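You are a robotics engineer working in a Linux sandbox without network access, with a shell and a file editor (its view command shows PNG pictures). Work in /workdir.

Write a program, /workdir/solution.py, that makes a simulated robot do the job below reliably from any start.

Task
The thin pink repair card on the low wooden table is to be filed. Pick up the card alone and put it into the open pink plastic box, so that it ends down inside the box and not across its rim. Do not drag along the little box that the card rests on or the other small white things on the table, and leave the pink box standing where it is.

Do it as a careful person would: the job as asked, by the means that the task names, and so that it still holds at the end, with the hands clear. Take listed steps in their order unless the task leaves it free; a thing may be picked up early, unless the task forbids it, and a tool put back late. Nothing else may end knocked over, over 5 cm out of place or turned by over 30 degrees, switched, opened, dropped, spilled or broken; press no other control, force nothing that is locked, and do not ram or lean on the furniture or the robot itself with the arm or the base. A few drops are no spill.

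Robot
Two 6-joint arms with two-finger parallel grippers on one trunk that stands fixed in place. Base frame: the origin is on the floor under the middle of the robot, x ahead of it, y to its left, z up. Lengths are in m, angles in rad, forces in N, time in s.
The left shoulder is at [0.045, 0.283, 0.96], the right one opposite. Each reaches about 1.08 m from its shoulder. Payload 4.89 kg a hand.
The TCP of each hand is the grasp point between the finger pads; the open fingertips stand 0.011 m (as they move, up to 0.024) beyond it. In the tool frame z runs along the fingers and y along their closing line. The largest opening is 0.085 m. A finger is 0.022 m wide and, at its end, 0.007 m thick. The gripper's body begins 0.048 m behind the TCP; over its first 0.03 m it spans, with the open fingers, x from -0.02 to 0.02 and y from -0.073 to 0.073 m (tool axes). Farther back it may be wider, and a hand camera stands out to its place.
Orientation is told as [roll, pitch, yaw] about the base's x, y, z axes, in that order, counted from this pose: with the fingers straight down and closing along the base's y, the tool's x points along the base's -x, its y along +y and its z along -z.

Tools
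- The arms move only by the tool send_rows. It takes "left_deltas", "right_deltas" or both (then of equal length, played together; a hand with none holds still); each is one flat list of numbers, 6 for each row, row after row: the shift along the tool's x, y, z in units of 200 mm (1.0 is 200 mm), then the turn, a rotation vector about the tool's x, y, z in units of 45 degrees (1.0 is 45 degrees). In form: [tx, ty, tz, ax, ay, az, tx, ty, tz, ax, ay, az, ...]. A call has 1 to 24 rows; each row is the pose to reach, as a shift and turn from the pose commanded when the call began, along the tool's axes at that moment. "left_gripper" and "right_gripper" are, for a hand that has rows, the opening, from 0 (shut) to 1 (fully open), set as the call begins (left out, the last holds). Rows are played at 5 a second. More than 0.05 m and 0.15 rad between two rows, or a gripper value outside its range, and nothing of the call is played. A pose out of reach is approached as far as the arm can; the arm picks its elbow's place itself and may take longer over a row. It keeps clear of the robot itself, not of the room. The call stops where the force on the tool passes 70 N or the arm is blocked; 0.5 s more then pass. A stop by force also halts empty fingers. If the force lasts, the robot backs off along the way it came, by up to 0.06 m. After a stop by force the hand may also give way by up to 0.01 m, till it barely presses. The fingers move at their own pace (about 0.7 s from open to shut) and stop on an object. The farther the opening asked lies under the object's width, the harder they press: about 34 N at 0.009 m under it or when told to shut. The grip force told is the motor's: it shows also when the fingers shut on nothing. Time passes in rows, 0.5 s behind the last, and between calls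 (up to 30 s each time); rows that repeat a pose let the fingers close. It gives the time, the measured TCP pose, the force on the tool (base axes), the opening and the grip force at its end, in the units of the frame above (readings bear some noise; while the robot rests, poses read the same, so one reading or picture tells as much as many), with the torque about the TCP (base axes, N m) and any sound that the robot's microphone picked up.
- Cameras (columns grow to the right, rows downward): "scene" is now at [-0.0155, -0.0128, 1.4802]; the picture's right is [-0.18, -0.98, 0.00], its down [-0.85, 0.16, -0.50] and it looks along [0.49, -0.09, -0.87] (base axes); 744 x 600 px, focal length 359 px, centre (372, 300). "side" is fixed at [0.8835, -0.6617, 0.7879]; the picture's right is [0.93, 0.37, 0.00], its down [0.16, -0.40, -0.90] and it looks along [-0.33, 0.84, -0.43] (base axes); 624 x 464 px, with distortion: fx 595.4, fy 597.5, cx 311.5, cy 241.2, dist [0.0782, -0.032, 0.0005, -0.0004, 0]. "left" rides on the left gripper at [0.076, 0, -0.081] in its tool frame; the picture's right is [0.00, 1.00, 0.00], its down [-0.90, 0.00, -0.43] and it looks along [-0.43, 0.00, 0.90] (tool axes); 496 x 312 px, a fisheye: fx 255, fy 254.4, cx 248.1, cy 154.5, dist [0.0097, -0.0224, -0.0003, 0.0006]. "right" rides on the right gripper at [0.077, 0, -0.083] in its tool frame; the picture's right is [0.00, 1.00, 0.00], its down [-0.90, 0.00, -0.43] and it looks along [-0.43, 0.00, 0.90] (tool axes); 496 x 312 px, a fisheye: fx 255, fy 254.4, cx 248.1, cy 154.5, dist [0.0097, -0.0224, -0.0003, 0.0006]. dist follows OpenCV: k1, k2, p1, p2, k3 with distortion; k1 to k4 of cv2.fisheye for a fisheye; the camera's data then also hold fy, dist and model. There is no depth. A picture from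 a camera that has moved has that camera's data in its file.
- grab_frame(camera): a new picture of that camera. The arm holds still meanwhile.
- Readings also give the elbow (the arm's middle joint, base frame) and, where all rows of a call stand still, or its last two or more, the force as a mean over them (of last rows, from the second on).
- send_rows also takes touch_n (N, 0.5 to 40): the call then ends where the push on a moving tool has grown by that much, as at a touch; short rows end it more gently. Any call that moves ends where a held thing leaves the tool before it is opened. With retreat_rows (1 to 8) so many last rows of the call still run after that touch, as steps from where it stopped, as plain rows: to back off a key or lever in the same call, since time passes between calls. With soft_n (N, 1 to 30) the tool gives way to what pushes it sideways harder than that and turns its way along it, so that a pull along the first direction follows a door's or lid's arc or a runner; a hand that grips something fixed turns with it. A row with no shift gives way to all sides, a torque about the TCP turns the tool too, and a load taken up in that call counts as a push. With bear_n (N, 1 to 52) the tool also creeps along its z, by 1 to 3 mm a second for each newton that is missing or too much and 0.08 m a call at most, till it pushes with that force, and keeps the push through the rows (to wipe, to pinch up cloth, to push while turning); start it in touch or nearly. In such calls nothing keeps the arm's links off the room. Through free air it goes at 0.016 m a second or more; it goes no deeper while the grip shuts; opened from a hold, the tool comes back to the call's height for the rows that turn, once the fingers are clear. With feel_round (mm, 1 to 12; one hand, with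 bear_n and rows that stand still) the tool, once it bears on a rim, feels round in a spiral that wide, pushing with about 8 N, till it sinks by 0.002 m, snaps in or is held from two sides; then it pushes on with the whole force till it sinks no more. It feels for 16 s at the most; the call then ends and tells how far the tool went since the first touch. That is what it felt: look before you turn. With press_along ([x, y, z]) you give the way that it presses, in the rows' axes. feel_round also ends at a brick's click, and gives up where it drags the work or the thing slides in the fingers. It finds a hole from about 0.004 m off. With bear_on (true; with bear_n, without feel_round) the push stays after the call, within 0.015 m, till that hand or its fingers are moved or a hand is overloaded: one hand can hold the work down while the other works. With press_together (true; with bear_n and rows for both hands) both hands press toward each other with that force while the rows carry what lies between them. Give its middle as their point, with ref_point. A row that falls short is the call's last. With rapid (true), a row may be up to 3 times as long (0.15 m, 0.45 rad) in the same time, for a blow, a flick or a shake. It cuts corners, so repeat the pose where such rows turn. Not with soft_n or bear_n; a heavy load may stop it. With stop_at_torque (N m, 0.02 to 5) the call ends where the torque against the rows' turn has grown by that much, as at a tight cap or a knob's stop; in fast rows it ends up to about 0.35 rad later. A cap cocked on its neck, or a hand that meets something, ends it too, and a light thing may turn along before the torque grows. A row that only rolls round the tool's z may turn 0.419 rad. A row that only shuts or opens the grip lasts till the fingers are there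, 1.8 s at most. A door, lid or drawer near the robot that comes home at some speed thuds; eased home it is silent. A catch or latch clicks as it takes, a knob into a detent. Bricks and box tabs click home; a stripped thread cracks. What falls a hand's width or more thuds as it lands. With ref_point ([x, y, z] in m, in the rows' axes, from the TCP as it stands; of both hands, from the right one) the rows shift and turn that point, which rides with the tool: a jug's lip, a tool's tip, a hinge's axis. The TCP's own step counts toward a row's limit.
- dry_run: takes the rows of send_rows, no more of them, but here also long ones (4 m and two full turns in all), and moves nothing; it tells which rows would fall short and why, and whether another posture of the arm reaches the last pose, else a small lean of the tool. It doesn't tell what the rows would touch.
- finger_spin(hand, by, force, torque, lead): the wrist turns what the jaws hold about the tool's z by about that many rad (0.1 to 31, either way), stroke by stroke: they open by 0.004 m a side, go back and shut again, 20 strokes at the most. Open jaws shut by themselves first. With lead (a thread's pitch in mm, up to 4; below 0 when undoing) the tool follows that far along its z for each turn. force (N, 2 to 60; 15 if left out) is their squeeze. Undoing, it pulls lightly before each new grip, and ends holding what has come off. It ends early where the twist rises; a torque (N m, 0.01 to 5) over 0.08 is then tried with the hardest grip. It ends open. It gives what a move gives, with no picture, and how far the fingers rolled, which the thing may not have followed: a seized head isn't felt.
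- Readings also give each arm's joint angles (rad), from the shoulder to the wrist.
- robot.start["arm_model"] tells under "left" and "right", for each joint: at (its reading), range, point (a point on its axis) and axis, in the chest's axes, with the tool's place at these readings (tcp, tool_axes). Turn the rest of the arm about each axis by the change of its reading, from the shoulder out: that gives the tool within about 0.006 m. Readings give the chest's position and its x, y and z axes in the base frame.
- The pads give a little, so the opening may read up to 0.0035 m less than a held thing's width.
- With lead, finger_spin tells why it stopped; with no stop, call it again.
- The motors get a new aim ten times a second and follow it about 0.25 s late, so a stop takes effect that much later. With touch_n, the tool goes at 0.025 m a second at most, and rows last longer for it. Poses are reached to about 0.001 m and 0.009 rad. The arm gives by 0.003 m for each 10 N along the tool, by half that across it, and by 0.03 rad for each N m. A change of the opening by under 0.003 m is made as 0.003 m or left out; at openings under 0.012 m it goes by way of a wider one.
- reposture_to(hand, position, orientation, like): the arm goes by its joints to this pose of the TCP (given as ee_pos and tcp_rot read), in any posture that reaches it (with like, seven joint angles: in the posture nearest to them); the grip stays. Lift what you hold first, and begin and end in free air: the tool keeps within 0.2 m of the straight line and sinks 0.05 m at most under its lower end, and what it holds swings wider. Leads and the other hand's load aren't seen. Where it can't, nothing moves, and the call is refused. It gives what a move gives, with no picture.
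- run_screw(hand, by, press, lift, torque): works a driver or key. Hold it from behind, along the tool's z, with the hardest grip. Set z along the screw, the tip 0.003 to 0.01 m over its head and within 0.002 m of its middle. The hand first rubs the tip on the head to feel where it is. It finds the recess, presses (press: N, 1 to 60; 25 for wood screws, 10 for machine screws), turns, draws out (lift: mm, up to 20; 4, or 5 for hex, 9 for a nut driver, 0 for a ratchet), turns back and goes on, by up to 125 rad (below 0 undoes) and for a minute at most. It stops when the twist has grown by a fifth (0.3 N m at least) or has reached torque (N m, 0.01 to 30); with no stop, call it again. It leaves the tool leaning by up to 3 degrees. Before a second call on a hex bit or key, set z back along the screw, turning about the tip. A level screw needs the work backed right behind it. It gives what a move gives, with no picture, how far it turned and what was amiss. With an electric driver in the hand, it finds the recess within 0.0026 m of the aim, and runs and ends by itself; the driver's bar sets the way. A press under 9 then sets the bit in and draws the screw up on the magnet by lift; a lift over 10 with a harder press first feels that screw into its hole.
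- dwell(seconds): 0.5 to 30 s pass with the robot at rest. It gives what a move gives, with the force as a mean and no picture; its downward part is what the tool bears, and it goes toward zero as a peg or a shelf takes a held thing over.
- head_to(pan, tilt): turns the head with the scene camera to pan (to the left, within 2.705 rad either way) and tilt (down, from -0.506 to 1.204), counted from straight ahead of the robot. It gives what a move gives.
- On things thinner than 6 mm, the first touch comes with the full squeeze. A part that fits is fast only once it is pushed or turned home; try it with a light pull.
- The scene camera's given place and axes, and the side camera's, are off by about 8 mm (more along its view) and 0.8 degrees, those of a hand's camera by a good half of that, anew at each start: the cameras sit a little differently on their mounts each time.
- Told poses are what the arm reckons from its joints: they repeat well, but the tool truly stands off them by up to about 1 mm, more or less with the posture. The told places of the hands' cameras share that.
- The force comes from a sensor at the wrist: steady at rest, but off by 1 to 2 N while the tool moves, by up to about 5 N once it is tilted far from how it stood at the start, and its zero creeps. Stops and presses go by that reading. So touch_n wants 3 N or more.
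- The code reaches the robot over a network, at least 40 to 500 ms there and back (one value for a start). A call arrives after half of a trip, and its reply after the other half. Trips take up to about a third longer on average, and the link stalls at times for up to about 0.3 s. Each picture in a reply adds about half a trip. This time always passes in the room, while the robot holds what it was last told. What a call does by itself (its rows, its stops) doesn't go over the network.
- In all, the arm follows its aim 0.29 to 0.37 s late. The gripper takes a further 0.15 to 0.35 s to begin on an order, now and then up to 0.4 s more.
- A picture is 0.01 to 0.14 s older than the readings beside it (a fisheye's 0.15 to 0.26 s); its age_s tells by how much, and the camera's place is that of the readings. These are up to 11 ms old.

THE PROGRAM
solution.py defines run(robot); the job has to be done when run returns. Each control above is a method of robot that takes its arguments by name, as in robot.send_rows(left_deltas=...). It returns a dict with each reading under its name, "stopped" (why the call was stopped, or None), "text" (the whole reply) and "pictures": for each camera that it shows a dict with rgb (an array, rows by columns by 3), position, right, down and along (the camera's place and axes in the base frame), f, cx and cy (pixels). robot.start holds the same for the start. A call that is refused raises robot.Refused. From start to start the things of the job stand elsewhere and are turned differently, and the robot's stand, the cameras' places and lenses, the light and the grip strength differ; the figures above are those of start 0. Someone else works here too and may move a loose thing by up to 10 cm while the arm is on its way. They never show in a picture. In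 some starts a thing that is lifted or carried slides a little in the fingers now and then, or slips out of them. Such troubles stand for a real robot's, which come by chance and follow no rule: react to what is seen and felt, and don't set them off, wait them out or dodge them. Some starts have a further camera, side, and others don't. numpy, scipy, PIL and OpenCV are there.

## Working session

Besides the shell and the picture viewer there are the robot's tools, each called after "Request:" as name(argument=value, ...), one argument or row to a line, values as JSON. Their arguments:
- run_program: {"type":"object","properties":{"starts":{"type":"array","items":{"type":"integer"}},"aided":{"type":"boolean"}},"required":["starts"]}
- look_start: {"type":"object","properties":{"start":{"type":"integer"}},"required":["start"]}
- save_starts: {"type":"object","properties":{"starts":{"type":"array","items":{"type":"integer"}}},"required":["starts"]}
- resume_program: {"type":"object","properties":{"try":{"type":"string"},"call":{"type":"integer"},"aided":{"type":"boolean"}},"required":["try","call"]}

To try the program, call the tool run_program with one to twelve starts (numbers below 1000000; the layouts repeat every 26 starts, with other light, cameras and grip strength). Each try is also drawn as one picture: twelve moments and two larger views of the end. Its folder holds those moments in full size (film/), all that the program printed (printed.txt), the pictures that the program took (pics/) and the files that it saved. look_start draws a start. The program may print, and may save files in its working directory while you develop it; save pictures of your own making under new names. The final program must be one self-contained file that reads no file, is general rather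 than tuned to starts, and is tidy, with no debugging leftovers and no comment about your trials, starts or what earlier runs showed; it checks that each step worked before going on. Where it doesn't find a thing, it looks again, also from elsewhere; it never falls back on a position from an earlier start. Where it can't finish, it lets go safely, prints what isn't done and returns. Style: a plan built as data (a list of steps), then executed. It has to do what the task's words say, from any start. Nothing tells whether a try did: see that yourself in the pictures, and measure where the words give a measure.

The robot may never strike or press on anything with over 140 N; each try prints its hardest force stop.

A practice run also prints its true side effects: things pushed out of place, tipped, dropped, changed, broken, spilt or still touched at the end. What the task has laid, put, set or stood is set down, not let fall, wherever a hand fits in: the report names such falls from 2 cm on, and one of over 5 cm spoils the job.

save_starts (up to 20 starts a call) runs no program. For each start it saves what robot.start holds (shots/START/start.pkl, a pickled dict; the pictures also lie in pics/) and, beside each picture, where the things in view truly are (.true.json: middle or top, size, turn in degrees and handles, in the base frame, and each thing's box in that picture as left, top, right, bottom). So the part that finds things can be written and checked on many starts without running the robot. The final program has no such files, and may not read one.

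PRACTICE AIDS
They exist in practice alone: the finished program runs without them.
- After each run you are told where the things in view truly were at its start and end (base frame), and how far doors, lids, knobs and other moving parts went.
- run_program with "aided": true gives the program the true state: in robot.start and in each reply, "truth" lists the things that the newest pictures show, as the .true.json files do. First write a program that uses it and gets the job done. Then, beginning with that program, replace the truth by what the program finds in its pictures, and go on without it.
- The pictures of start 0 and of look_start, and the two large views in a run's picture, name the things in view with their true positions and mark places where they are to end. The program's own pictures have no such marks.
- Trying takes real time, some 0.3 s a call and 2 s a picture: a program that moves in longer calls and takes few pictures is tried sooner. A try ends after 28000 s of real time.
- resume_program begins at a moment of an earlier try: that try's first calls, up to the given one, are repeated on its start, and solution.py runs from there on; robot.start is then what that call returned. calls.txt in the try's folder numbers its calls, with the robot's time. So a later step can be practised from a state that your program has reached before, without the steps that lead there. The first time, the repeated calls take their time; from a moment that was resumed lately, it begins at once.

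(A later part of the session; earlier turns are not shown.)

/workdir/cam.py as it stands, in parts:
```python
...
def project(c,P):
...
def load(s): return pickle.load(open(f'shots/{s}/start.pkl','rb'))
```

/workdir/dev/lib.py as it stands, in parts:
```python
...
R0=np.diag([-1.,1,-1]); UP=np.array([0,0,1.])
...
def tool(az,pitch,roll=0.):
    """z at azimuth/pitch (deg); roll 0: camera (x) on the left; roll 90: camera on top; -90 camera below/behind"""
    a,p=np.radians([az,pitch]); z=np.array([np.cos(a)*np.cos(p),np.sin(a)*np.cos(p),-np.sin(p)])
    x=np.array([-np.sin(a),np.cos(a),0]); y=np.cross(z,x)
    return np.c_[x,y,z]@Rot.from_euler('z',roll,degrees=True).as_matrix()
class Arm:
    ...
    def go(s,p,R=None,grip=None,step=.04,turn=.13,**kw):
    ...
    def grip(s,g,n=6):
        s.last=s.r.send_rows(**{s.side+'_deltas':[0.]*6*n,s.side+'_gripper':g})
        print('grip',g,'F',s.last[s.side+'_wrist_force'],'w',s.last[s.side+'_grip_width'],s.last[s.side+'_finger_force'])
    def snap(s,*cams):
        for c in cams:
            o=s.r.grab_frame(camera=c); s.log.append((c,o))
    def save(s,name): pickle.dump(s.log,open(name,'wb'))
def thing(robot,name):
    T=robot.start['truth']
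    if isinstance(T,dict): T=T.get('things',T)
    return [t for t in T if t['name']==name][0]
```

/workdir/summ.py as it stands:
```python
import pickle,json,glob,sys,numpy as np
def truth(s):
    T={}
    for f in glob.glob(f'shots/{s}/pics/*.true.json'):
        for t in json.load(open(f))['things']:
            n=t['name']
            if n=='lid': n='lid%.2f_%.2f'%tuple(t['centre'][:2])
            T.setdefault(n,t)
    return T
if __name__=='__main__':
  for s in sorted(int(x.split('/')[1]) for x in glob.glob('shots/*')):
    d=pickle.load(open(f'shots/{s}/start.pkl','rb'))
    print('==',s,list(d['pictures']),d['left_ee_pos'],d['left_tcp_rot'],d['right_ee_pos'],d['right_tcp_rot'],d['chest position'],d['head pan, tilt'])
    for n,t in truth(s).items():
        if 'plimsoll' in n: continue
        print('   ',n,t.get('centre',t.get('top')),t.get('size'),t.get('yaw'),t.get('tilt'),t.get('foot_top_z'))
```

View /workdir/o.png

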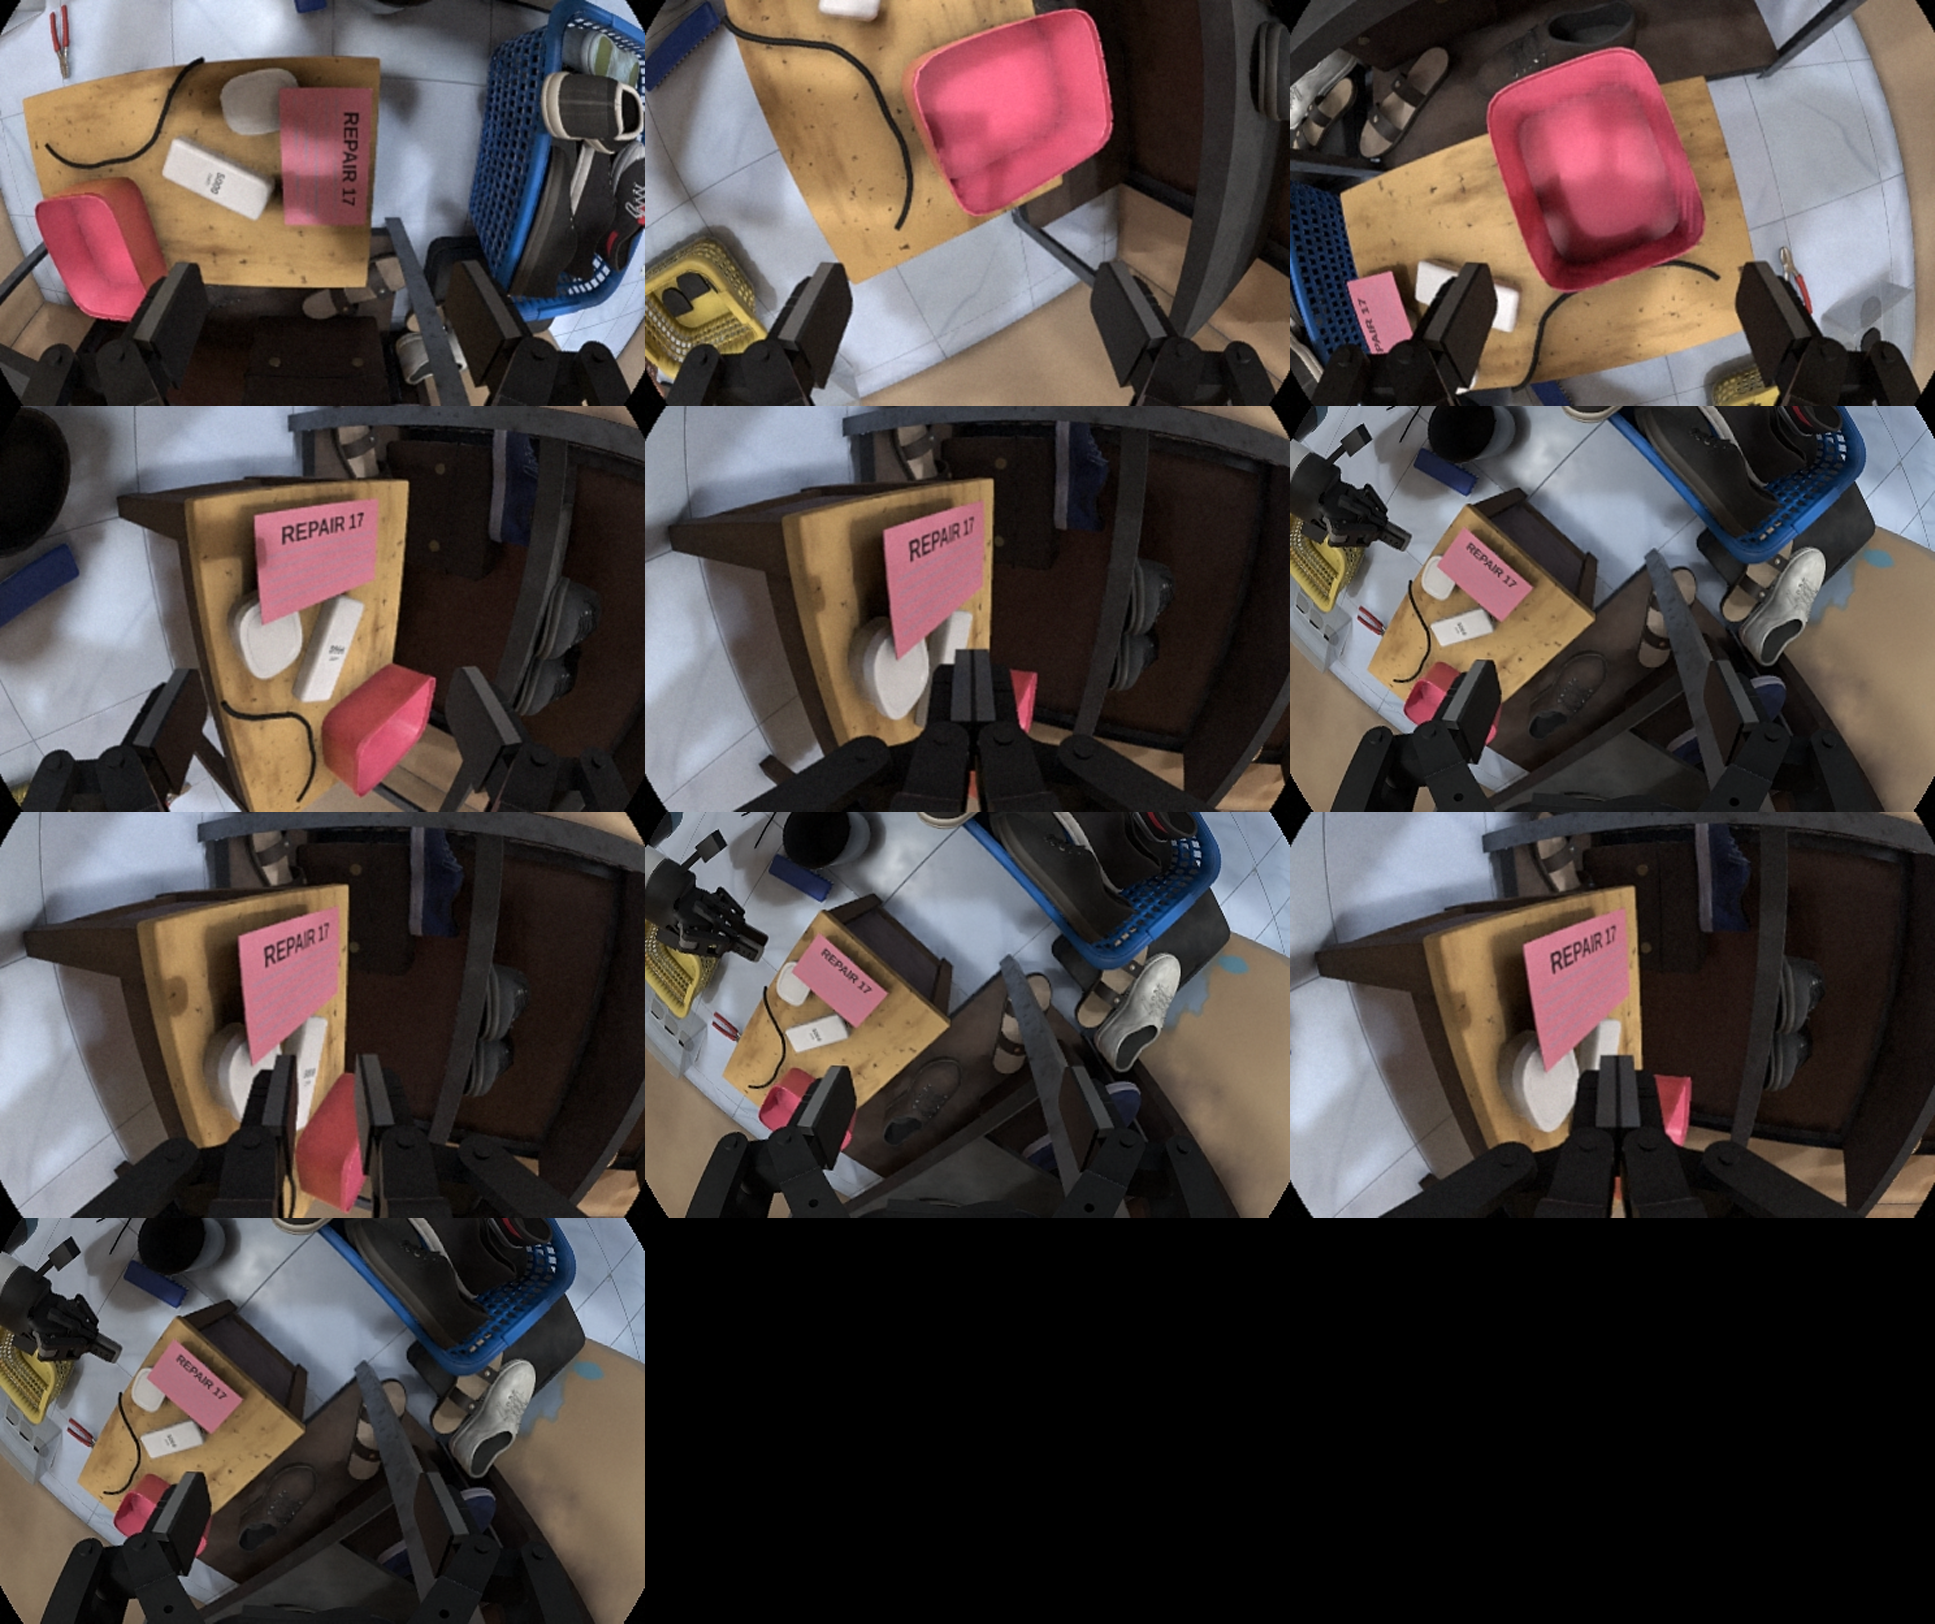

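View /workdir/o2.png

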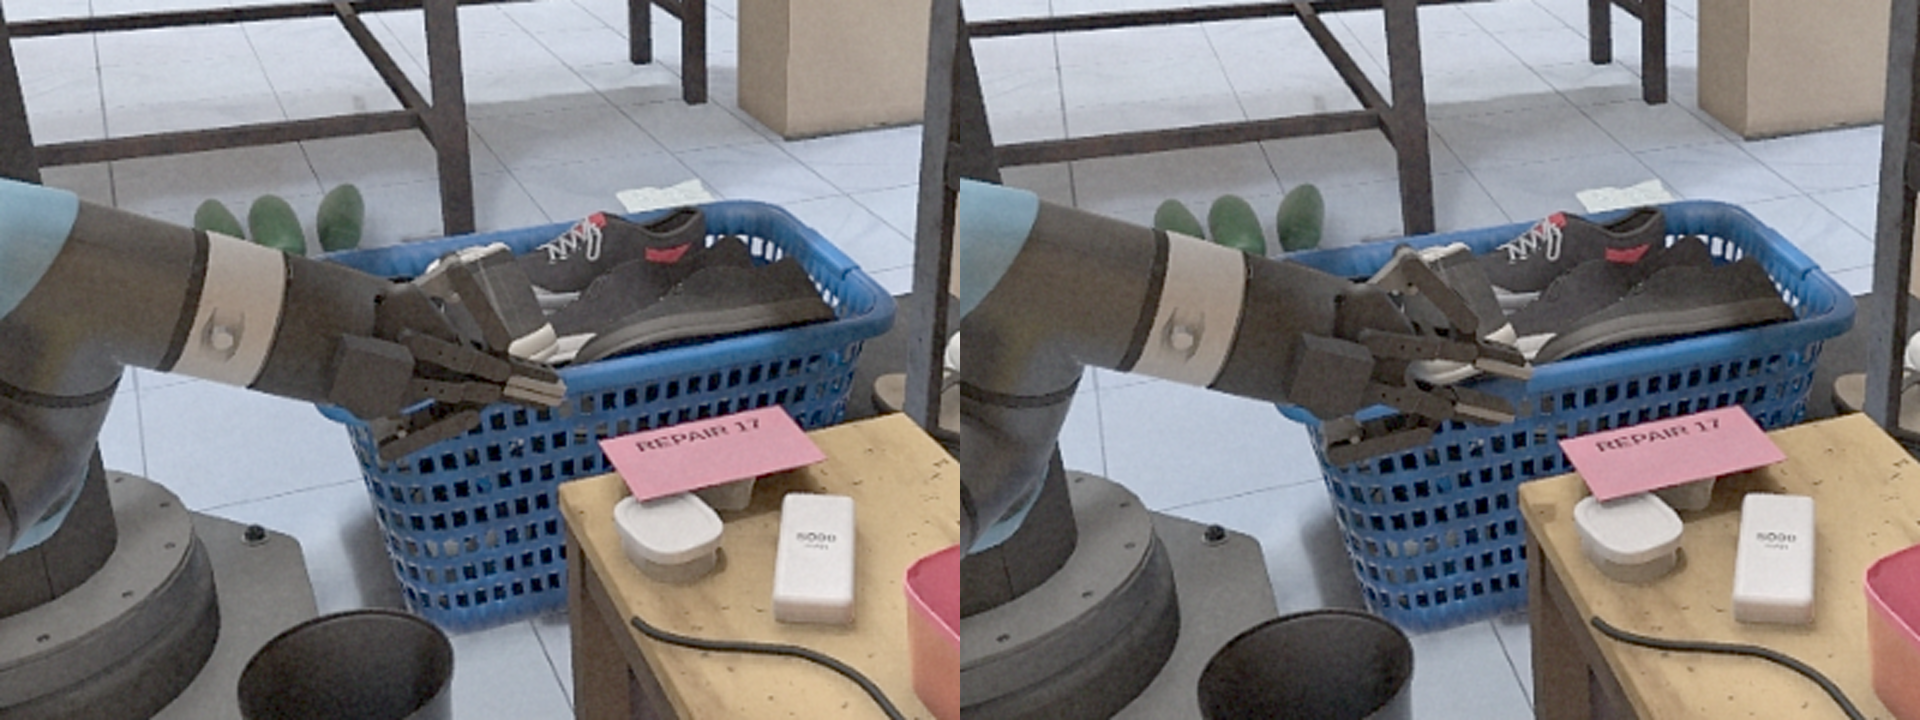

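```bash
cd /workdir; cat > kin.py <<'E'
import numpy as np,pickle
from scipy.spatial.transform import Rotation as Rot
import sys; sys.path.insert(0,'dev')
from lib import tool,U,V,UP,R0
M=pickle.load(open('shots/0/start.pkl','rb'))['arm_model']
def fk(q,side='right',pts=False):
    m=M[side]; R=np.eye(3); t=np.zeros(3); P=[]
    for a,p,d in zip(m['axis'],m['point'],np.array(q)-m['at']):
        a=np.array(a);p=np.array(p); P.append(R@p+t+[0,0,.96])
        if not a.any(): continue
        r=Rot.from_rotvec(a/np.linalg.norm(a)*d).as_matrix()
        t=t+R@(p-r@p); R=R@r
    o=(R@m['tcp']+t+[0,0,.96],R@np.array(m['tool_axes']).T)
    return o+(np.array(P),) if pts else o
B=np.array([.06,-.42,.96]); A2,A3,D4,D5,D6=.425,.392,.134,.1,.242
def ik(p,R,flip):
    """vectorised; returns q (..,7), margin (m)"""
    z=R[...,2]; w=p-D6*z-B; r=np.hypot(w[...,0],w[...,1])
    q1=np.arctan2(w[...,1],w[...,0])-np.arcsin(D4/r)
    e=np.stack([np.cos(q1),np.sin(q1),0*q1],-1); n=np.stack([-np.sin(q1),np.cos(q1),0*q1],-1)
    d=np.cross(z,n); s=np.linalg.norm(d,axis=-1,keepdims=True); sg=-1 if flip else 1; d=sg*d/s
    q6=sg*np.arccos((z*n).sum(-1))
    w1=w-D5*d; a=(w1*e).sum(-1); h=w1[...,2]; L=np.hypot(a,h)
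    q4=np.arccos(np.clip((L*L-A2**2-A3**2)/(2*A2*A3),-1,1))
    q2=np.arctan2(a,h)-np.arctan2(A3*np.sin(q4),A2+A3*np.cos(q4))
    q5=q2+q4+np.pi/2-np.arctan2((d*e).sum(-1),d[...,2]); q5=(q5+1.33)%(2*np.pi)-1.33
    q7=np.arctan2((d*R[...,1]).sum(-1),-(d*R[...,0]).sum(-1))
    el=np.array([A2*np.sin(1.955),A2*np.cos(1.955)])
    m=np.where(np.arctan2(a,h)>1.955,A3-np.hypot(a-el[0],h-el[1]),A2+A3-L)
    return np.stack([q1,q2,0*q1,q4,q5,q6,q7],-1),m
if __name__=='__main__':
    np.set_printoptions(precision=3,suppress=True,linewidth=200)
    for q in ([0.394, 1.639, 0.0, 1.777, 4.159, 1.299, 1.283],[0.394, 1.639, 0.0, 1.777, 1.159, -1.299, -2.283]):
        p,R=fk(q); print(q,ik(p,R,q[5]<0))
    for c in([.577,.061],[.612,.167],[.648,.061],[.577,.132],[.612,.026]):
      for flip in (0,1):
        print('card',c,'flip',flip)
        for az in (0,20,45,60,75,90):
            o=[]
            for pit in (0,5,10,15,20,30):
                R=tool(az,pit); tip=np.r_[c,.331+.085*np.sin(np.radians(pit))]-.046*U-.01*V
                o.append(ik(tip-.024*R[:,2],R,flip)[1])
            print(az,np.array(o))
E
python3 kin.py
```

```text
[0.394, 1.639, 0.0, 1.777, 4.159, 1.299, 1.283] (array([0.394, 1.639, 0.   , 1.777, 4.159, 1.299, 1.283]), array(0.133))
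[0.394, 1.639, 0.0, 1.777, 1.159, -1.299, -2.283] (array([ 0.394,  1.639,  0.   ,  1.777,  1.159, -1.299, -2.283]), array(0.133))
card [0.577, 0.061] flip 0
0 [-0.185 -0.152 -0.118 -0.083 -0.048  0.019]
20 [-0.178 -0.147 -0.115 -0.083 -0.051  0.012]
45 [-0.178 -0.148 -0.116 -0.085 -0.053  0.011]
60 [-0.178 -0.147 -0.114 -0.081 -0.048  0.018]
75 [-0.179 -0.145 -0.109 -0.071 -0.034  0.035]
90 [-0.187 -0.129 -0.074 -0.031  0.005  0.067]
card [0.577, 0.061] flip 1
0 [0.012 0.037 0.058 0.077 0.093 0.115]
20 [0.022 0.052 0.079 0.105 0.128 0.162]
45 [0.022 0.052 0.081 0.109 0.134 0.173]
60 [0.022 0.052 0.079 0.104 0.126 0.158]
75 [0.02  0.045 0.065 0.081 0.095 0.12 ]
90 [ 0.009 -0.002 -0.006  0.005  0.02   0.054]
card [0.612, 0.167] flip 0
0 [-0.213 -0.179 -0.143 -0.107 -0.072 -0.006]
20 [-0.192 -0.16  -0.127 -0.094 -0.062 -0.   ]
45 [-0.184 -0.152 -0.12  -0.088 -0.056  0.006]
60 [-0.185 -0.153 -0.12  -0.087 -0.054  0.009]
75 [-0.192 -0.158 -0.122 -0.087 -0.052  0.015]
90 [-0.206 -0.165 -0.12  -0.078 -0.039  0.028]
card [0.612, 0.167] flip 1
0 [-0.03  -0.013  0.001  0.012  0.02   0.03 ]
20 [0.001 0.025 0.047 0.065 0.079 0.095]
45 [0.013 0.04  0.065 0.086 0.103 0.124]
60 [0.011 0.037 0.06  0.08  0.095 0.112]
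75 [0.001 0.023 0.041 0.055 0.065 0.077]
90 [-0.02  -0.011 -0.007 -0.003  0.003  0.016]
card [0.648, 0.061] flip 0
0 [-0.191 -0.158 -0.124 -0.09  -0.056  0.009]
20 [-0.181 -0.149 -0.117 -0.085 -0.053  0.01 ]
45 [-0.179 -0.147 -0.115 -0.083 -0.051  0.013]
60 [-0.181 -0.148 -0.115 -0.081 -0.047  0.019]
75 [-0.188 -0.151 -0.113 -0.073 -0.036  0.033]
90 [-0.203 -0.134 -0.077 -0.034  0.001  0.059]
card [0.648, 0.061] flip 1
0 [0.002 0.025 0.046 0.063 0.077 0.094]
20 [0.018 0.046 0.072 0.095 0.114 0.141]
45 [0.021 0.049 0.076 0.1   0.12  0.148]
60 [0.018 0.044 0.068 0.088 0.104 0.126]
75 [0.007 0.026 0.04  0.051 0.061 0.078]
90 [-0.015 -0.041 -0.048 -0.039 -0.024  0.005]
card [0.577, 0.132] flip 0
0 [-0.199 -0.165 -0.129 -0.093 -0.057  0.01 ]
20 [-0.183 -0.151 -0.119 -0.086 -0.054  0.01 ]
45 [-0.179 -0.147 -0.115 -0.083 -0.052  0.011]
60 [-0.179 -0.147 -0.115 -0.082 -0.049  0.015]
75 [-0.183 -0.149 -0.114 -0.079 -0.043  0.025]
90 [-0.193 -0.151 -0.105 -0.062 -0.023  0.045]
card [0.577, 0.132] flip 1
0 [-0.01   0.011  0.027  0.04   0.051  0.066]
20 [0.014 0.041 0.065 0.087 0.105 0.128]
45 [0.021 0.05  0.077 0.102 0.123 0.153]
60 [0.02  0.048 0.074 0.097 0.116 0.142]
75 [0.014 0.039 0.059 0.076 0.09  0.109]
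90 [-0.001  0.009  0.013  0.019  0.028  0.048]
card [0.612, 0.026] flip 0
0 [-0.183 -0.15  -0.117 -0.083 -0.049  0.017]
20 [-0.178 -0.147 -0.115 -0.083 -0.052  0.011]
45 [-0.178 -0.147 -0.116 -0.084 -0.052  0.012]
60 [-0.178 -0.146 -0.113 -0.079 -0.045  0.021]
75 [-0.181 -0.145 -0.105 -0.065 -0.027  0.042]
90 [-0.191 -0.091 -0.044 -0.009  0.022  0.077]
card [0.612, 0.026] flip 1
0 [0.015 0.041 0.065 0.085 0.103 0.127]
20 [0.022 0.052 0.08  0.107 0.13  0.166]
45 [0.022 0.052 0.081 0.108 0.132 0.169]
60 [0.022 0.051 0.077 0.1   0.12  0.149]
75 [0.018 0.039 0.053 0.066 0.078 0.102]
90 [ 0.002 -0.058 -0.05  -0.031 -0.009  0.03 ]
```

```bash
cd /workdir; cat > r1.py <<'E'
from kin import *
from summ import truth
np.set_printoptions(precision=0,suppress=True,linewidth=200)
PIT=(15,20,25,30,35,40,45,50,55,60,70)
print(PIT)
for s in (0,4,7,11,16,1,3,5,9,13,15,17,18,19):
    T=truth(s); b=np.array(T['pink box']['top']); yaw=(T['pink box']['yaw']+90)%180-90
    for az in ((yaw,yaw-15) if yaw>0 else (yaw,yaw+15,yaw+30,yaw+45)):
      o=[[],[]]
      for flip in (0,1):
        for pit in PIT:
            R=tool(az,pit); h=np.array([np.cos(np.radians(az)),np.sin(np.radians(az)),0])
            o[flip].append(ik(b+.06*h-.133*R[:,2],R,flip)[1])
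      print(s,yaw,az,np.array(o[0])*1e3,'  flip',np.array(o[1])*1e3)
E
python3 r1.py
```

```text
(15, 20, 25, 30, 35, 40, 45, 50, 55, 60, 70)
0 50.0 50.0 [-121.  -86.  -53.  -22.    5.   29.   47.   60.   67.   68.   52.]   flip [  12.   22.   27.   28.   24.   16.    4.  -12.  -31.  -53. -104.]
0 50.0 35.0 [-118.  -85.  -53.  -23.    4.   28.   47.   61.   69.   70.   54.]   flip [ 39.  53.  60.  62.  58.  48.  32.  12. -11. -37. -96.]
4 46.0 46.0 [-156. -125.  -96.  -70.  -47.  -30.  -17.  -10.   -9.  -14.  -38.]   flip [ -37.  -32.  -31.  -36.  -45.  -58.  -75.  -95. -118. -143. -198.]
4 46.0 31.0 [-151. -121.  -93.  -67.  -46.  -28.  -16.   -8.   -7.  -12.  -37.]   flip [ -17.  -10.   -8.  -13.  -22.  -37.  -57.  -79. -105. -132. -193.]
7 43.0 43.0 [-145. -112.  -82.  -54.  -30.  -11.    3.   12.   15.   11.  -11.]   flip [ -20.  -14.  -12.  -15.  -23.  -35.  -51.  -70.  -92. -116. -170.]
7 43.0 28.0 [-139. -108.  -79.  -52.  -29.  -10.    5.   13.   16.   13.  -10.]   flip [   2.   10.   14.   11.    3.  -11.  -29.  -52.  -77. -104. -164.]
11 52.0 52.0 [-142. -108.  -76.  -48.  -23.   -3.   12.   21.   25.   23.    2.]   flip [ -27.  -22.  -20.  -22.  -28.  -38.  -51.  -68.  -87. -109. -159.]
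11 52.0 37.0 [-135. -103.  -73.  -45.  -21.   -0.   15.   25.   29.   27.    5.]   flip [   6.   15.   18.   16.    9.   -4.  -21.  -42.  -66.  -92. -150.]
16 47.0 47.0 [-145. -112.  -81.  -53.  -29.  -10.    5.   14.   16.   13.   -8.]   flip [ -27.  -21.  -20.  -22.  -29.  -40.  -55.  -73.  -94. -117. -169.]
16 47.0 32.0 [-138. -107.  -77.  -51.  -27.   -7.    7.   16.   19.   17.   -6.]   flip [   1.   10.   13.   10.    2.  -11.  -29.  -51.  -75. -102. -161.]
1 -41.0 -41.0 [-178. -140. -107.  -79.  -55.  -34.  -18.   -6.    3.    8.    6.]   flip [-161. -158. -153. -147. -143. -140. -138. -139. -142. -148. -165.]
1 -41.0 -26.0 [-165. -129.  -96.  -66.  -40.  -18.   -1.   12.   20.   23.   16.]   flip [ -73.  -68.  -65.  -64.  -66.  -70.  -77.  -87.  -98. -112. -146.]
1 -41.0 -11.0 [-144. -112.  -80.  -52.  -26.   -4.   14.   27.   34.   36.   23.]   flip [ -15.   -6.   -1.   -2.   -6.  -15.  -28.  -44.  -63.  -84. -132.]
1 -41.0 4.0 [-130.  -99.  -68.  -40.  -15.    7.   25.   37.   44.   44.   28.]   flip [  19.   31.   37.   37.   31.   20.    4.  -16.  -39.  -65. -122.]
3 -41.0 -41.0 [-203. -166. -134. -106.  -83.  -64.  -49.  -39.  -31.  -28.  -32.]   flip [-187. -185. -182. -178. -175. -174. -174. -176. -180. -186. -204.]
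3 -41.0 -26.0 [-184. -150. -118.  -90.  -65.  -45.  -30.  -19.  -13.  -11.  -22.]   flip [-100.  -96.  -95.  -96.  -99. -105. -113. -124. -136. -151. -186.]
3 -41.0 -11.0 [-161. -129.  -99.  -72.  -48.  -28.  -13.   -3.    2.    2.  -15.]   flip [ -41.  -34.  -32.  -34.  -40.  -51.  -65.  -82. -101. -123. -172.]
3 -41.0 4.0 [-145. -114.  -85.  -58.  -35.  -16.   -1.    9.   13.   11.  -10.]   flip [  -6.    3.    6.    4.   -4.  -17.  -34.  -55.  -79. -105. -163.]
5 -41.0 -41.0 [-213. -176. -145. -119.  -96.  -78.  -64.  -54.  -47.  -44.  -48.]   flip [-207. -205. -202. -198. -195. -193. -193. -195. -198. -204. -222.]
5 -41.0 -26.0 [-194. -160. -129. -101.  -77.  -58.  -43.  -33.  -27.  -27.  -38.]   flip [-117. -114. -113. -115. -118. -124. -132. -142. -154. -169. -203.]
5 -41.0 -11.0 [-170. -138. -109.  -82.  -59.  -40.  -25.  -16.  -12.  -13.  -30.]   flip [ -56.  -50.  -48.  -51.  -58.  -69.  -83. -100. -119. -140. -189.]
5 -41.0 4.0 [-152. -122.  -93.  -67.  -45.  -26.  -12.   -4.   -1.   -3.  -25.]   flip [ -19.  -11.   -8.  -11.  -20.  -33.  -51.  -72.  -96. -122. -180.]
9 -46.0 -46.0 [-202. -165. -135. -109.  -88.  -70.  -55.  -44.  -37.  -33.  -34.]   flip [-222. -218. -212. -205. -200. -195. -192. -192. -193. -196. -209.]
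9 -46.0 -31.0 [-191. -155. -123.  -94.  -70.  -50.  -34.  -23.  -17.  -15.  -24.]   flip [-122. -120. -118. -118. -120. -124. -130. -138. -147. -160. -190.]
9 -46.0 -16.0 [-167. -134. -104.  -76.  -52.  -32.  -17.   -6.   -1.   -1.  -15.]   flip [ -55.  -49.  -48.  -50.  -55.  -64.  -77.  -92. -109. -129. -174.]
9 -46.0 -1.0 [-148. -117.  -88.  -61.  -38.  -18.   -3.    7.   11.   10.   -9.]   flip [ -13.   -5.   -2.   -4.  -11.  -23.  -40.  -60.  -83. -108. -164.]
13 -46.0 -46.0 [-190. -160. -134. -112.  -92.  -76.  -62.  -51.  -43.  -37.  -34.]   flip [-275. -265. -253. -242. -231. -223. -216. -211. -209. -208. -213.]
13 -46.0 -31.0 [-196. -159. -126.  -98.  -74.  -54.  -39.  -28.  -21.  -18.  -23.]   flip [-157. -155. -152. -150. -149. -149. -152. -156. -162. -170. -193.]
13 -46.0 -16.0 [-175. -141. -110.  -81.  -57.  -36.  -20.   -9.   -3.   -2.  -14.]   flip [ -77.  -73.  -71.  -73.  -77.  -84.  -93. -106. -120. -137. -176.]
13 -46.0 -1.0 [-153. -122.  -92.  -65.  -41.  -21.   -5.    5.   11.   10.   -7.]   flip [ -25.  -17.  -15.  -16.  -23.  -34.  -49.  -67.  -88. -111. -163.]
15 -39.0 -39.0 [-200. -163. -130. -103.  -80.  -61.  -46.  -35.  -28.  -24.  -28.]   flip [-186. -184. -180. -176. -173. -171. -171. -172. -176. -182. -200.]
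15 -39.0 -24.0 [-182. -148. -116.  -87.  -63.  -42.  -26.  -15.   -9.   -7.  -18.]   flip [ -98.  -94.  -93.  -93.  -97. -102. -110. -120. -132. -147. -182.]
15 -39.0 -9.0 [-159. -127.  -97.  -70.  -46.  -25.  -10.    1.    6.    6.  -10.]   flip [ -38.  -32.  -29.  -31.  -37.  -47.  -61.  -78.  -97. -119. -167.]
15 -39.0 6.0 [-143. -112.  -83.  -56.  -33.  -13.    2.   12.   16.   15.   -5.]   flip [  -3.    6.   10.    8.    0.  -12.  -30.  -51.  -74. -100. -158.]
17 -45.0 -45.0 [-196. -161. -131. -106.  -85.  -68.  -53.  -42.  -34.  -30.  -29.]   flip [-234. -229. -221. -213. -205. -199. -195. -193. -193. -195. -205.]
17 -45.0 -30.0 [-190. -154. -121.  -93.  -68.  -48.  -32.  -21.  -14.  -11.  -19.]   flip [-129. -126. -124. -124. -124. -127. -132. -138. -147. -158. -186.]
17 -45.0 -15.0 [-167. -134. -103.  -75.  -51.  -30.  -14.   -3.    3.    3.  -11.]   flip [ -58.  -53.  -51.  -52.  -57.  -66.  -77.  -91. -108. -127. -170.]
17 -45.0 0.0 [-148. -116.  -87.  -60.  -36.  -16.   -0.   10.   15.   14.   -4.]   flip [ -13.   -5.   -1.   -3.  -10.  -22.  -38.  -57.  -79. -104. -158.]
18 -45.0 -45.0 [-164. -135. -110.  -88.  -69.  -52.  -37.  -25.  -16.   -9.   -4.]   flip [-265. -251. -236. -223. -210. -200. -192. -186. -182. -180. -182.]
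18 -45.0 -30.0 [-178. -140. -107.  -78.  -53.  -32.  -16.   -3.    5.   10.    7.]   flip [-141. -139. -135. -131. -128. -126. -127. -130. -135. -142. -162.]
18 -45.0 -15.0 [-161. -126.  -94.  -64.  -38.  -16.    1.   14.   22.   25.   16.]   flip [ -60.  -54.  -51.  -51.  -54.  -59.  -68.  -79.  -92. -107. -145.]
18 -45.0 0.0 [-142. -109.  -78.  -50.  -24.   -2.   15.   28.   35.   36.   23.]   flip [  -7.    2.    7.    7.    2.   -8.  -21.  -38.  -58.  -81. -131.]
19 -45.0 -45.0 [-180. -147. -120.  -96.  -75.  -58.  -43.  -32.  -23.  -17.  -15.]   flip [-247. -237. -226. -216. -206. -198. -192. -187. -185. -185. -192.]
19 -45.0 -30.0 [-184. -147. -113.  -84.  -59.  -39.  -22.  -10.   -2.    1.   -4.]   flip [-132. -130. -127. -125. -124. -124. -127. -132. -139. -148. -172.]
19 -45.0 -15.0 [-163. -129.  -98.  -69.  -43.  -22.   -5.    7.   14.   16.    4.]   flip [ -57.  -51.  -49.  -49.  -53.  -60.  -70.  -83.  -98. -115. -155.]
19 -45.0 0.0 [-144. -112.  -81.  -54.  -29.   -8.    9.   21.   27.   27.   11.]   flip [  -8.    1.    5.    4.   -2.  -12.  -27.  -46.  -67.  -90. -143.]
```

```bash
cd /workdir; python3 - <<'E'
from cam import *
L=pickle.load(open('runs/003_start0/e1.pkl','rb'))
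def orth(c,o,yaw,z,h=.11,res=.0003):
    a=np.radians(yaw); X=np.array([np.cos(a),np.sin(a),0]); Y=np.array([-np.sin(a),np.cos(a),0])
    g=np.arange(-h,h,res); P=np.r_[o,z]+g[None,:,None]*X-g[:,None,None]*Y
    q=project(c,P).astype(np.float32)
    im=cv2.remap(np.ascontiguousarray(c['rgb'][:,:,::-1]),q[...,0],q[...,1],cv2.INTER_CUBIC)
    for x in np.arange(-.1,.101,.02):
        for y in np.arange(-.1,.101,.02): cv2.drawMarker(im,(int((x+h)/res),int((y+h)/res)),(0,255,0),0,5)
    return im
c=L[2][1]['pictures']['right']; c1=L[1][1]['pictures']['right']
cv2.imwrite('o.png',np.vstack([np.hstack([orth(k,[.832,-.051],50,z) for z in (.367,.304)]) for k in (c,c1)]))
E
```

```text
(no output)
```

View /workdir/o.png

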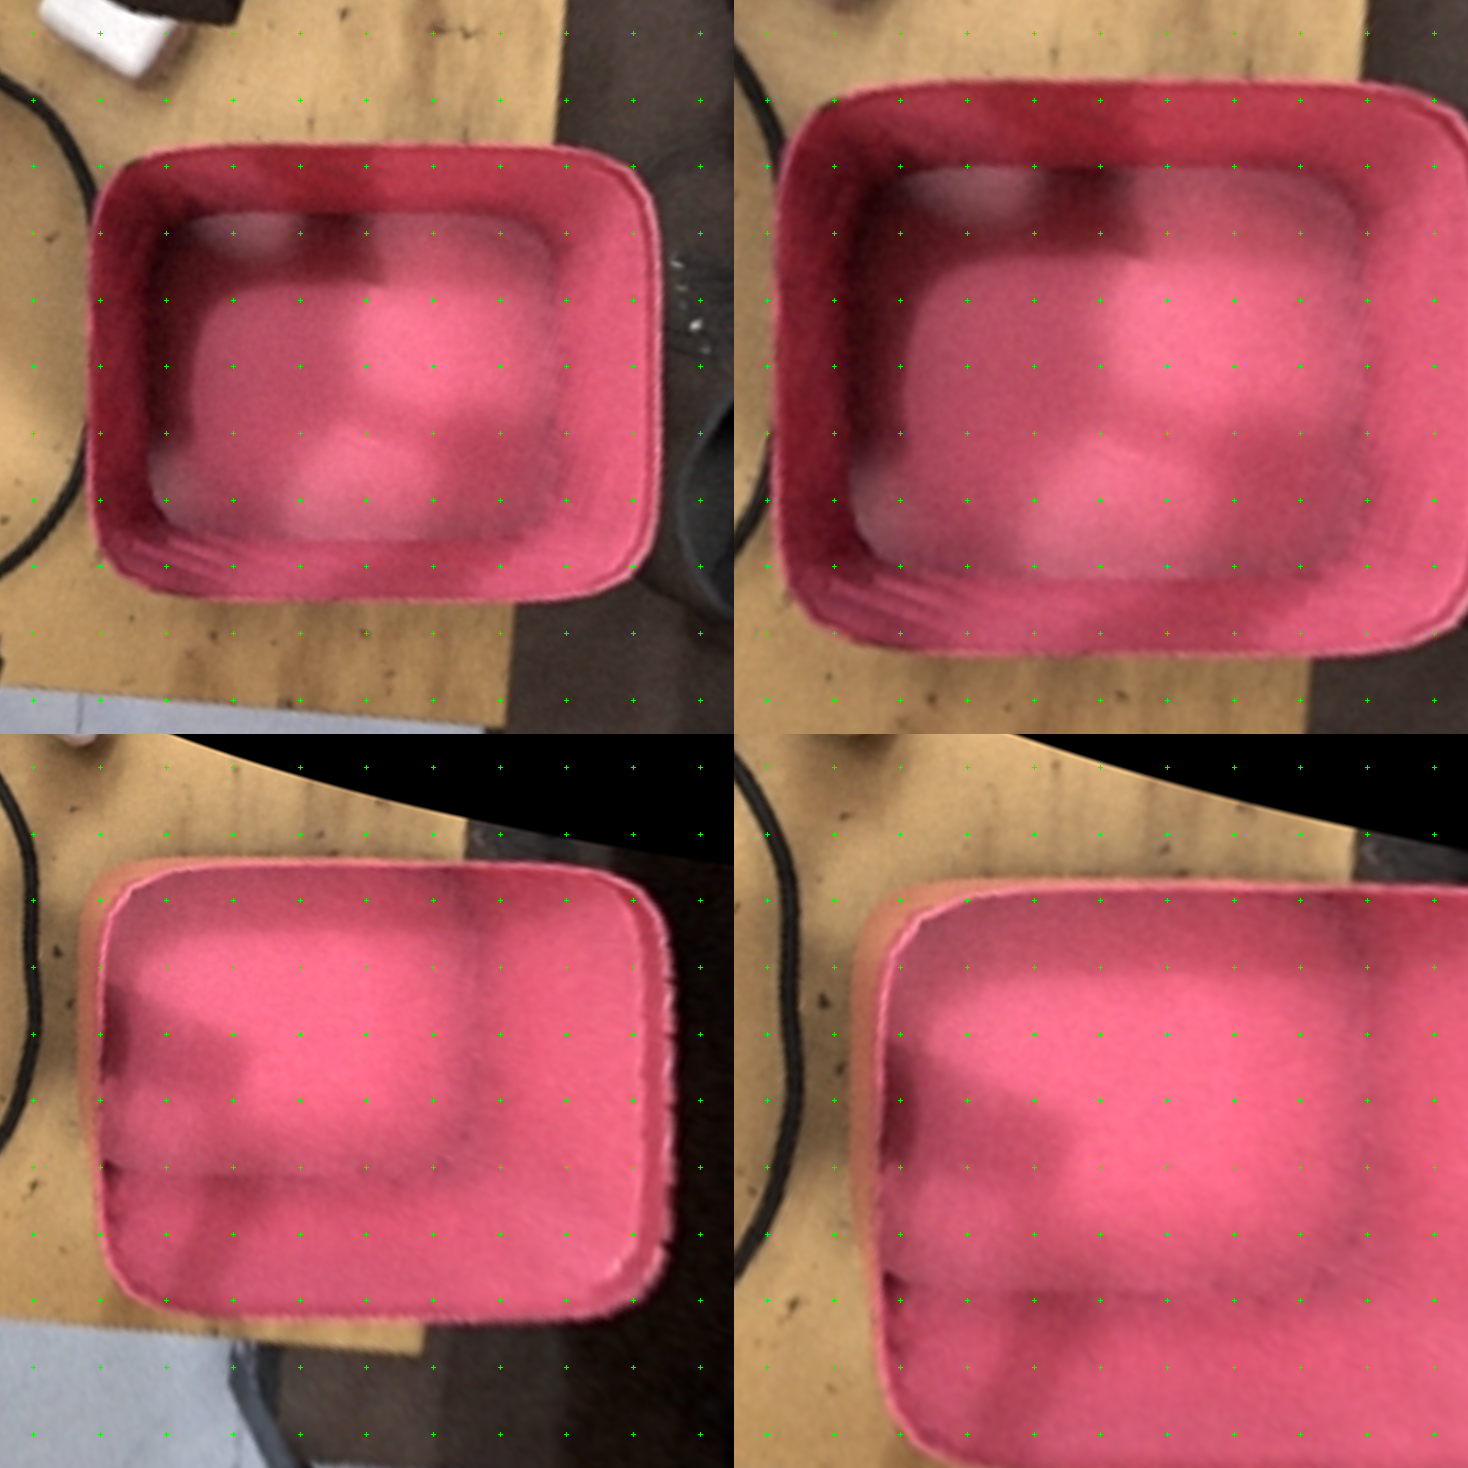

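```bash
cd /workdir; cat >> dev/lib.py <<'E'
B=np.array([.06,-.42,.96]); A2,A3,D4,D5,D6=.425,.392,.134,.1,.242
def ik(p,R,flip=True):
    z=R[...,2]; w=p-D6*z-B; r=np.hypot(w[...,0],w[...,1])
    q1=np.arctan2(w[...,1],w[...,0])-np.arcsin(D4/r)
    e=np.stack([np.cos(q1),np.sin(q1),0*q1],-1); n=np.stack([-np.sin(q1),np.cos(q1),0*q1],-1)
    d=np.cross(z,n); s=np.linalg.norm(d,axis=-1,keepdims=True); sg=-1 if flip else 1; d=sg*d/s
    q6=sg*np.arccos((z*n).sum(-1))
    w1=w-D5*d; a=(w1*e).sum(-1); h=w1[...,2]; L=np.hypot(a,h)
    q4=np.arccos(np.clip((L*L-A2**2-A3**2)/(2*A2*A3),-1,1))
    q2=np.arctan2(a,h)-np.arctan2(A3*np.sin(q4),A2+A3*np.cos(q4))
    q5=q2+q4+np.pi/2-np.arctan2((d*e).sum(-1),d[...,2]); q5=(q5+1.33)%(2*np.pi)-1.33
    q7=np.arctan2((d*R[...,1]).sum(-1),-(d*R[...,0]).sum(-1))
    el=np.array([A2*np.sin(1.955),A2*np.cos(1.955)])
    m=np.where(np.arctan2(a,h)>1.955,A3-np.hypot(a-el[0],h-el[1]),A2+A3-L)
    return np.stack([q1,q2,0*q1,q4,q5,q6,q7],-1),m
def repost(a,p,R,flip=True):
    q,m=ik(np.array(p),R,flip)
    a.last=a.r.reposture_to(hand=a.side,position=[float(x) for x in p],orientation=[float(x) for x in Rot.from_matrix(R@R0).as_euler('xyz')],like=[float(x) for x in q])
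    print('repost',np.round(q,2),a.last['right_joint angles'],a.last['stopped'],a.last['clock'])
def hz(az): return np.array([np.cos(np.radians(az)),np.sin(np.radians(az)),0])
def tr(a,name='index card'):
    T=a.log[-1][1]['truth']
    print('  truth',[(t['name'],t['centre'],t['yaw'],t['tilt'],t['foot_top_z']) for t in T if t['name'] in(name,'pink lunch box','empty tack box')])
E
cat > dev/e2.py <<'E'
def run(robot):
    a=Arm(robot); c=np.array(thing(robot,'index card')['centre']); b=np.array(thing(robot,'pink box')['top']); yaw=(thing(robot,'pink box')['yaw']+90)%180-90
    repost(a,[.55,-.2,.58],tool(45,20))
    R=tool(45,0); tip=c-.0455*U-.008*V+[0,0,.001]; p=tip-.024*R[:,2]
    a.go(p-.05*U+[0,0,.05],R,grip=.2); a.snap('right')
    a.go(p-.05*U,R); a.snap('right','side')
    a.go(p,R,touch_n=4); a.snap('right','side'); tr(a)
    a.grip(0); a.snap('right','side'); tr(a)
    a.go(p+[0,0,.03],R,step=.01); a.snap('right','side'); tr(a)
    a.go(p+[0,0,.13],R)
    Rr=tool(yaw-5,38); pr=b+.062*hz(yaw-5)-.133*Rr[:,2]+[0,0,.003]
    a.go(pr+[0,0,.08],Rr); a.snap('right','left','scene','side'); tr(a)
    a.go(pr+[0,0,.02],Rr); a.go(pr,Rr,touch_n=4); a.snap('right','left','side'); tr(a)
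    a.grip(.12); a.snap('right','side'); tr(a)
    a.go(pr-.03*Rr[:,2],Rr,step=.005); print(a.last['text']); a.snap('right','side'); tr(a)
    a.go(pr-.03*Rr[:,2]+[0,0,.1],Rr); a.snap('right','left','side'); tr(a)
    a.save('e.pkl')
E
cat dev/lib.py dev/e2.py > solution.py
cat > sheet.py <<'E'
import pickle,cv2,numpy as np,glob,sys
d=sys.argv[1]; cams=sys.argv[2].split(','); nc=int(sys.argv[3]) if len(sys.argv)>3 else 3
fs=[f for f in sorted(glob.glob(d+'/pics/*.png')) if f.split('_')[-1][:-4] in cams and '/000_' not in f]
if len(sys.argv)>4: a,b=map(int,sys.argv[4].split(':')); fs=fs[a:b]
ims=[]
for f in fs:
    i=cv2.imread(f); i=cv2.resize(i,(int(i.shape[1]*400/i.shape[0]),400),interpolation=cv2.INTER_CUBIC)
    i=np.pad(i,((0,0),(0,640-i.shape[1]),(0,0))); cv2.putText(i,f.split('/')[-1],(5,20),0,.7,(0,255,0),2); ims.append(i)
while len(ims)%nc: ims.append(ims[0]*0)
cv2.imwrite('o.png',np.vstack([np.hstack(ims[i:i+nc]) for i in range(0,len(ims),nc)]))
E
```

```text
(no output)
```

Request:
run_program(
  starts=[0],
  aided=true,
)

```text
start 0: the program ran to its end; ended at 33 s after 36 calls; force stops 0; side effects: none; picture: runs/004_start0/film.png
truly, at the start (base frame, m): index card middle [0.577, 0.061, 0.33], turned 45.0 degrees; pink box top [0.832, -0.051, 0.304], turned 50.0 degrees; black cable middle [0.717, -0.111, 0.303]; lid middle [0.58, -0.014, 0.322], turned 145.0 degrees; lid middle [0.577, 0.061, 0.324], turned 15.0 degrees; empty earphone case middle [0.58, -0.014, 0.312], turned 145.0 degrees; empty tack box middle [0.577, 0.061, 0.313], turned 15.0 degrees; power bank middle [0.668, 0.002, 0.311], turned 17.0 degrees; black plimsoll middle [0.426, 0.388, 0.25], turned -136.0 degrees; pink lunch box middle [0.832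, -0.051, 0.334], turned 50.0 degrees
truly, at the end (base frame, m): index card middle [0.839, -0.052, 0.305], turned 43.0 degrees; pink box top [0.832, -0.051, 0.304], turned 50.0 degrees; pink lunch box middle [0.832, -0.051, 0.334], turned 50.0 degrees; black cable middle [0.717, -0.111, 0.303]; power bank middle [0.668, 0.002, 0.311], turned 17.0 degrees; lid middle [0.58, -0.014, 0.322], turned 145.0 degrees; empty earphone case middle [0.58, -0.014, 0.312], turned 145.0 degrees; low wooden table top [0.721, -0.028, 0.3], turned 45.0 degrees; lid middle [0.577, 0.061, 0.324], turned 15.0 degrees; empty tack box middle [0.577, 0.061, 0.313], turned 15.0 degrees; black work shoe middle [1.039, 0.163, 0.519], turned -137.0 degrees; black work shoe middle [0.955, 0.247, 0.519], turned -137.0 degrees; black plimsoll middle [0.426, 0.388, 0.25], turned -136.0 degrees
 45.0, 37, [0.387, 0.464]), ('pink lunch box', [0.832, -0.051, 0.334], 50.0, 0, [0.3, 0.367]), ('empty tack box', [0.577, 0.061, 0.313], 15.0, 0, [0.3, 0.325])]
go [ 0.8017 -0.0813  0.4089] err [ 0.5  0.5 -0.4] rot [ 0.02 -0.15  0.12] F [-0.7, -3.1, -3.7] w 0.0024 28.3 q [0.113, 1.696, 0.0, 0.663, 0.003, -1.056, -2.03] []
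go [ 0.8017 -0.0813  0.3889] err [0.3 0.8 0.7] rot [-0.03  0.25 -0.2 ] F [-0.6, -2.5, -4.0] w 0.0024 28.0 q [0.115, 1.745, 0.0, 0.607, 0.0, -1.063, -2.021] []
  truth [('index card', [0.848, -0.045, 0.346], 45.0, 37, [0.307, 0.385]), ('pink lunch box', [0.832, -0.051, 0.334], 50.0, 0, [0.3, 0.367]), ('empty tack box', [0.577, 0.061, 0.313], 15.0, 0, [0.3, 0.325])]
grip 0.12 F [-0.5, -2.5, -3.7] w 0.0099 0.0
  truth [('index card', [0.848, -0.046, 0.341], 45.0, 36, [0.303, 0.38]), ('pink lunch box', [0.832, -0.051, 0.334], 50.0, 0, [0.3, 0.367]), ('empty tack box', [0.577, 0.061, 0.313], 15.0, 0, [0.3, 0.325])]
go [ 0.785  -0.098   0.4074] err [ 0.1 -1.  -0.2] rot [-0.03 -0.08  0.21] F [-0.3, -2.5, -4.4] w 0.0099 0.0 q [0.086, 1.651, 0.0, 0.792, 0.077, -1.037, -2.053] []
clock: 30.3
left_ee_pos: [0.5091, 0.2342, 0.6479]
left_tcp_rot: [0.0, 0.0, 0.0]
left_wrist_force: [0.0, 0.1, 0.6]
left_wrist_torque: [-0.02, 0.01, -0.01]
left_grip_width: 0.0853
left_finger_force: 0.0
left_joint angles: [0.112, 0.742, 0.0, 2.194, 2.936, 1.571, 0.112]
left_elbow: [0.3441, 0.3809, 1.2741]
right_ee_pos: [0.7851, -0.099, 0.4072]
right_tcp_rot: [0.907, -0.002, -0.782]
right_wrist_force: [-0.3, -2.5, -4.4]
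right_wrist_torque: [0.58, -0.3, 0.06]
right_grip_width: 0.0099
right_finger_force: 0.0
right_joint angles: [0.086, 1.651, 0.0, 0.792, 0.077, -1.037, -2.053]
right_elbow: [0.4811, -0.3759, 0.9261]
right joints allow a turn about the tool's z of: [5.061, -0.873]
chest position: [0.0001, -0.0001, 0.96]
chest axes: [[1.0, 0.0, 0.0], [0.0, 1.0, 0.0], [0.0, 0.0, 1.0]]
head pan, tilt: [-0.18, 1.051]
  truth [('index card', [0.839, -0.052, 0.305], 43.0, 0, [0.304, 0.306]), ('pink lunch box', [0.832, -0.051, 0.334], 50.0, 0, [0.3, 0.367]), ('empty tack box', [0.577, 0.061, 0.313], 15.0, 0, [0.3, 0.325])]
go [ 0.785  -0.098   0.5074] err [-0.5 -0.1  0.1] rot [-0.09 -0.15  0.12] F [-0.9, -2.8, -4.5] w 0.0099 0.0 q [0.089, 1.421, 0.0, 1.011, 0.063, -1.038, -2.051] []
  truth [('index card', [0.839, -0.052, 0.305], 43.0, 0, [0.304, 0.306]), ('pink lunch box', [0.832, -0.051, 0.334], 50.0, 0, [0.3, 0.367]), ('empty tack box', [0.577, 0.061, 0.313], 15.0, 0, [0.3, 0.325])]
```

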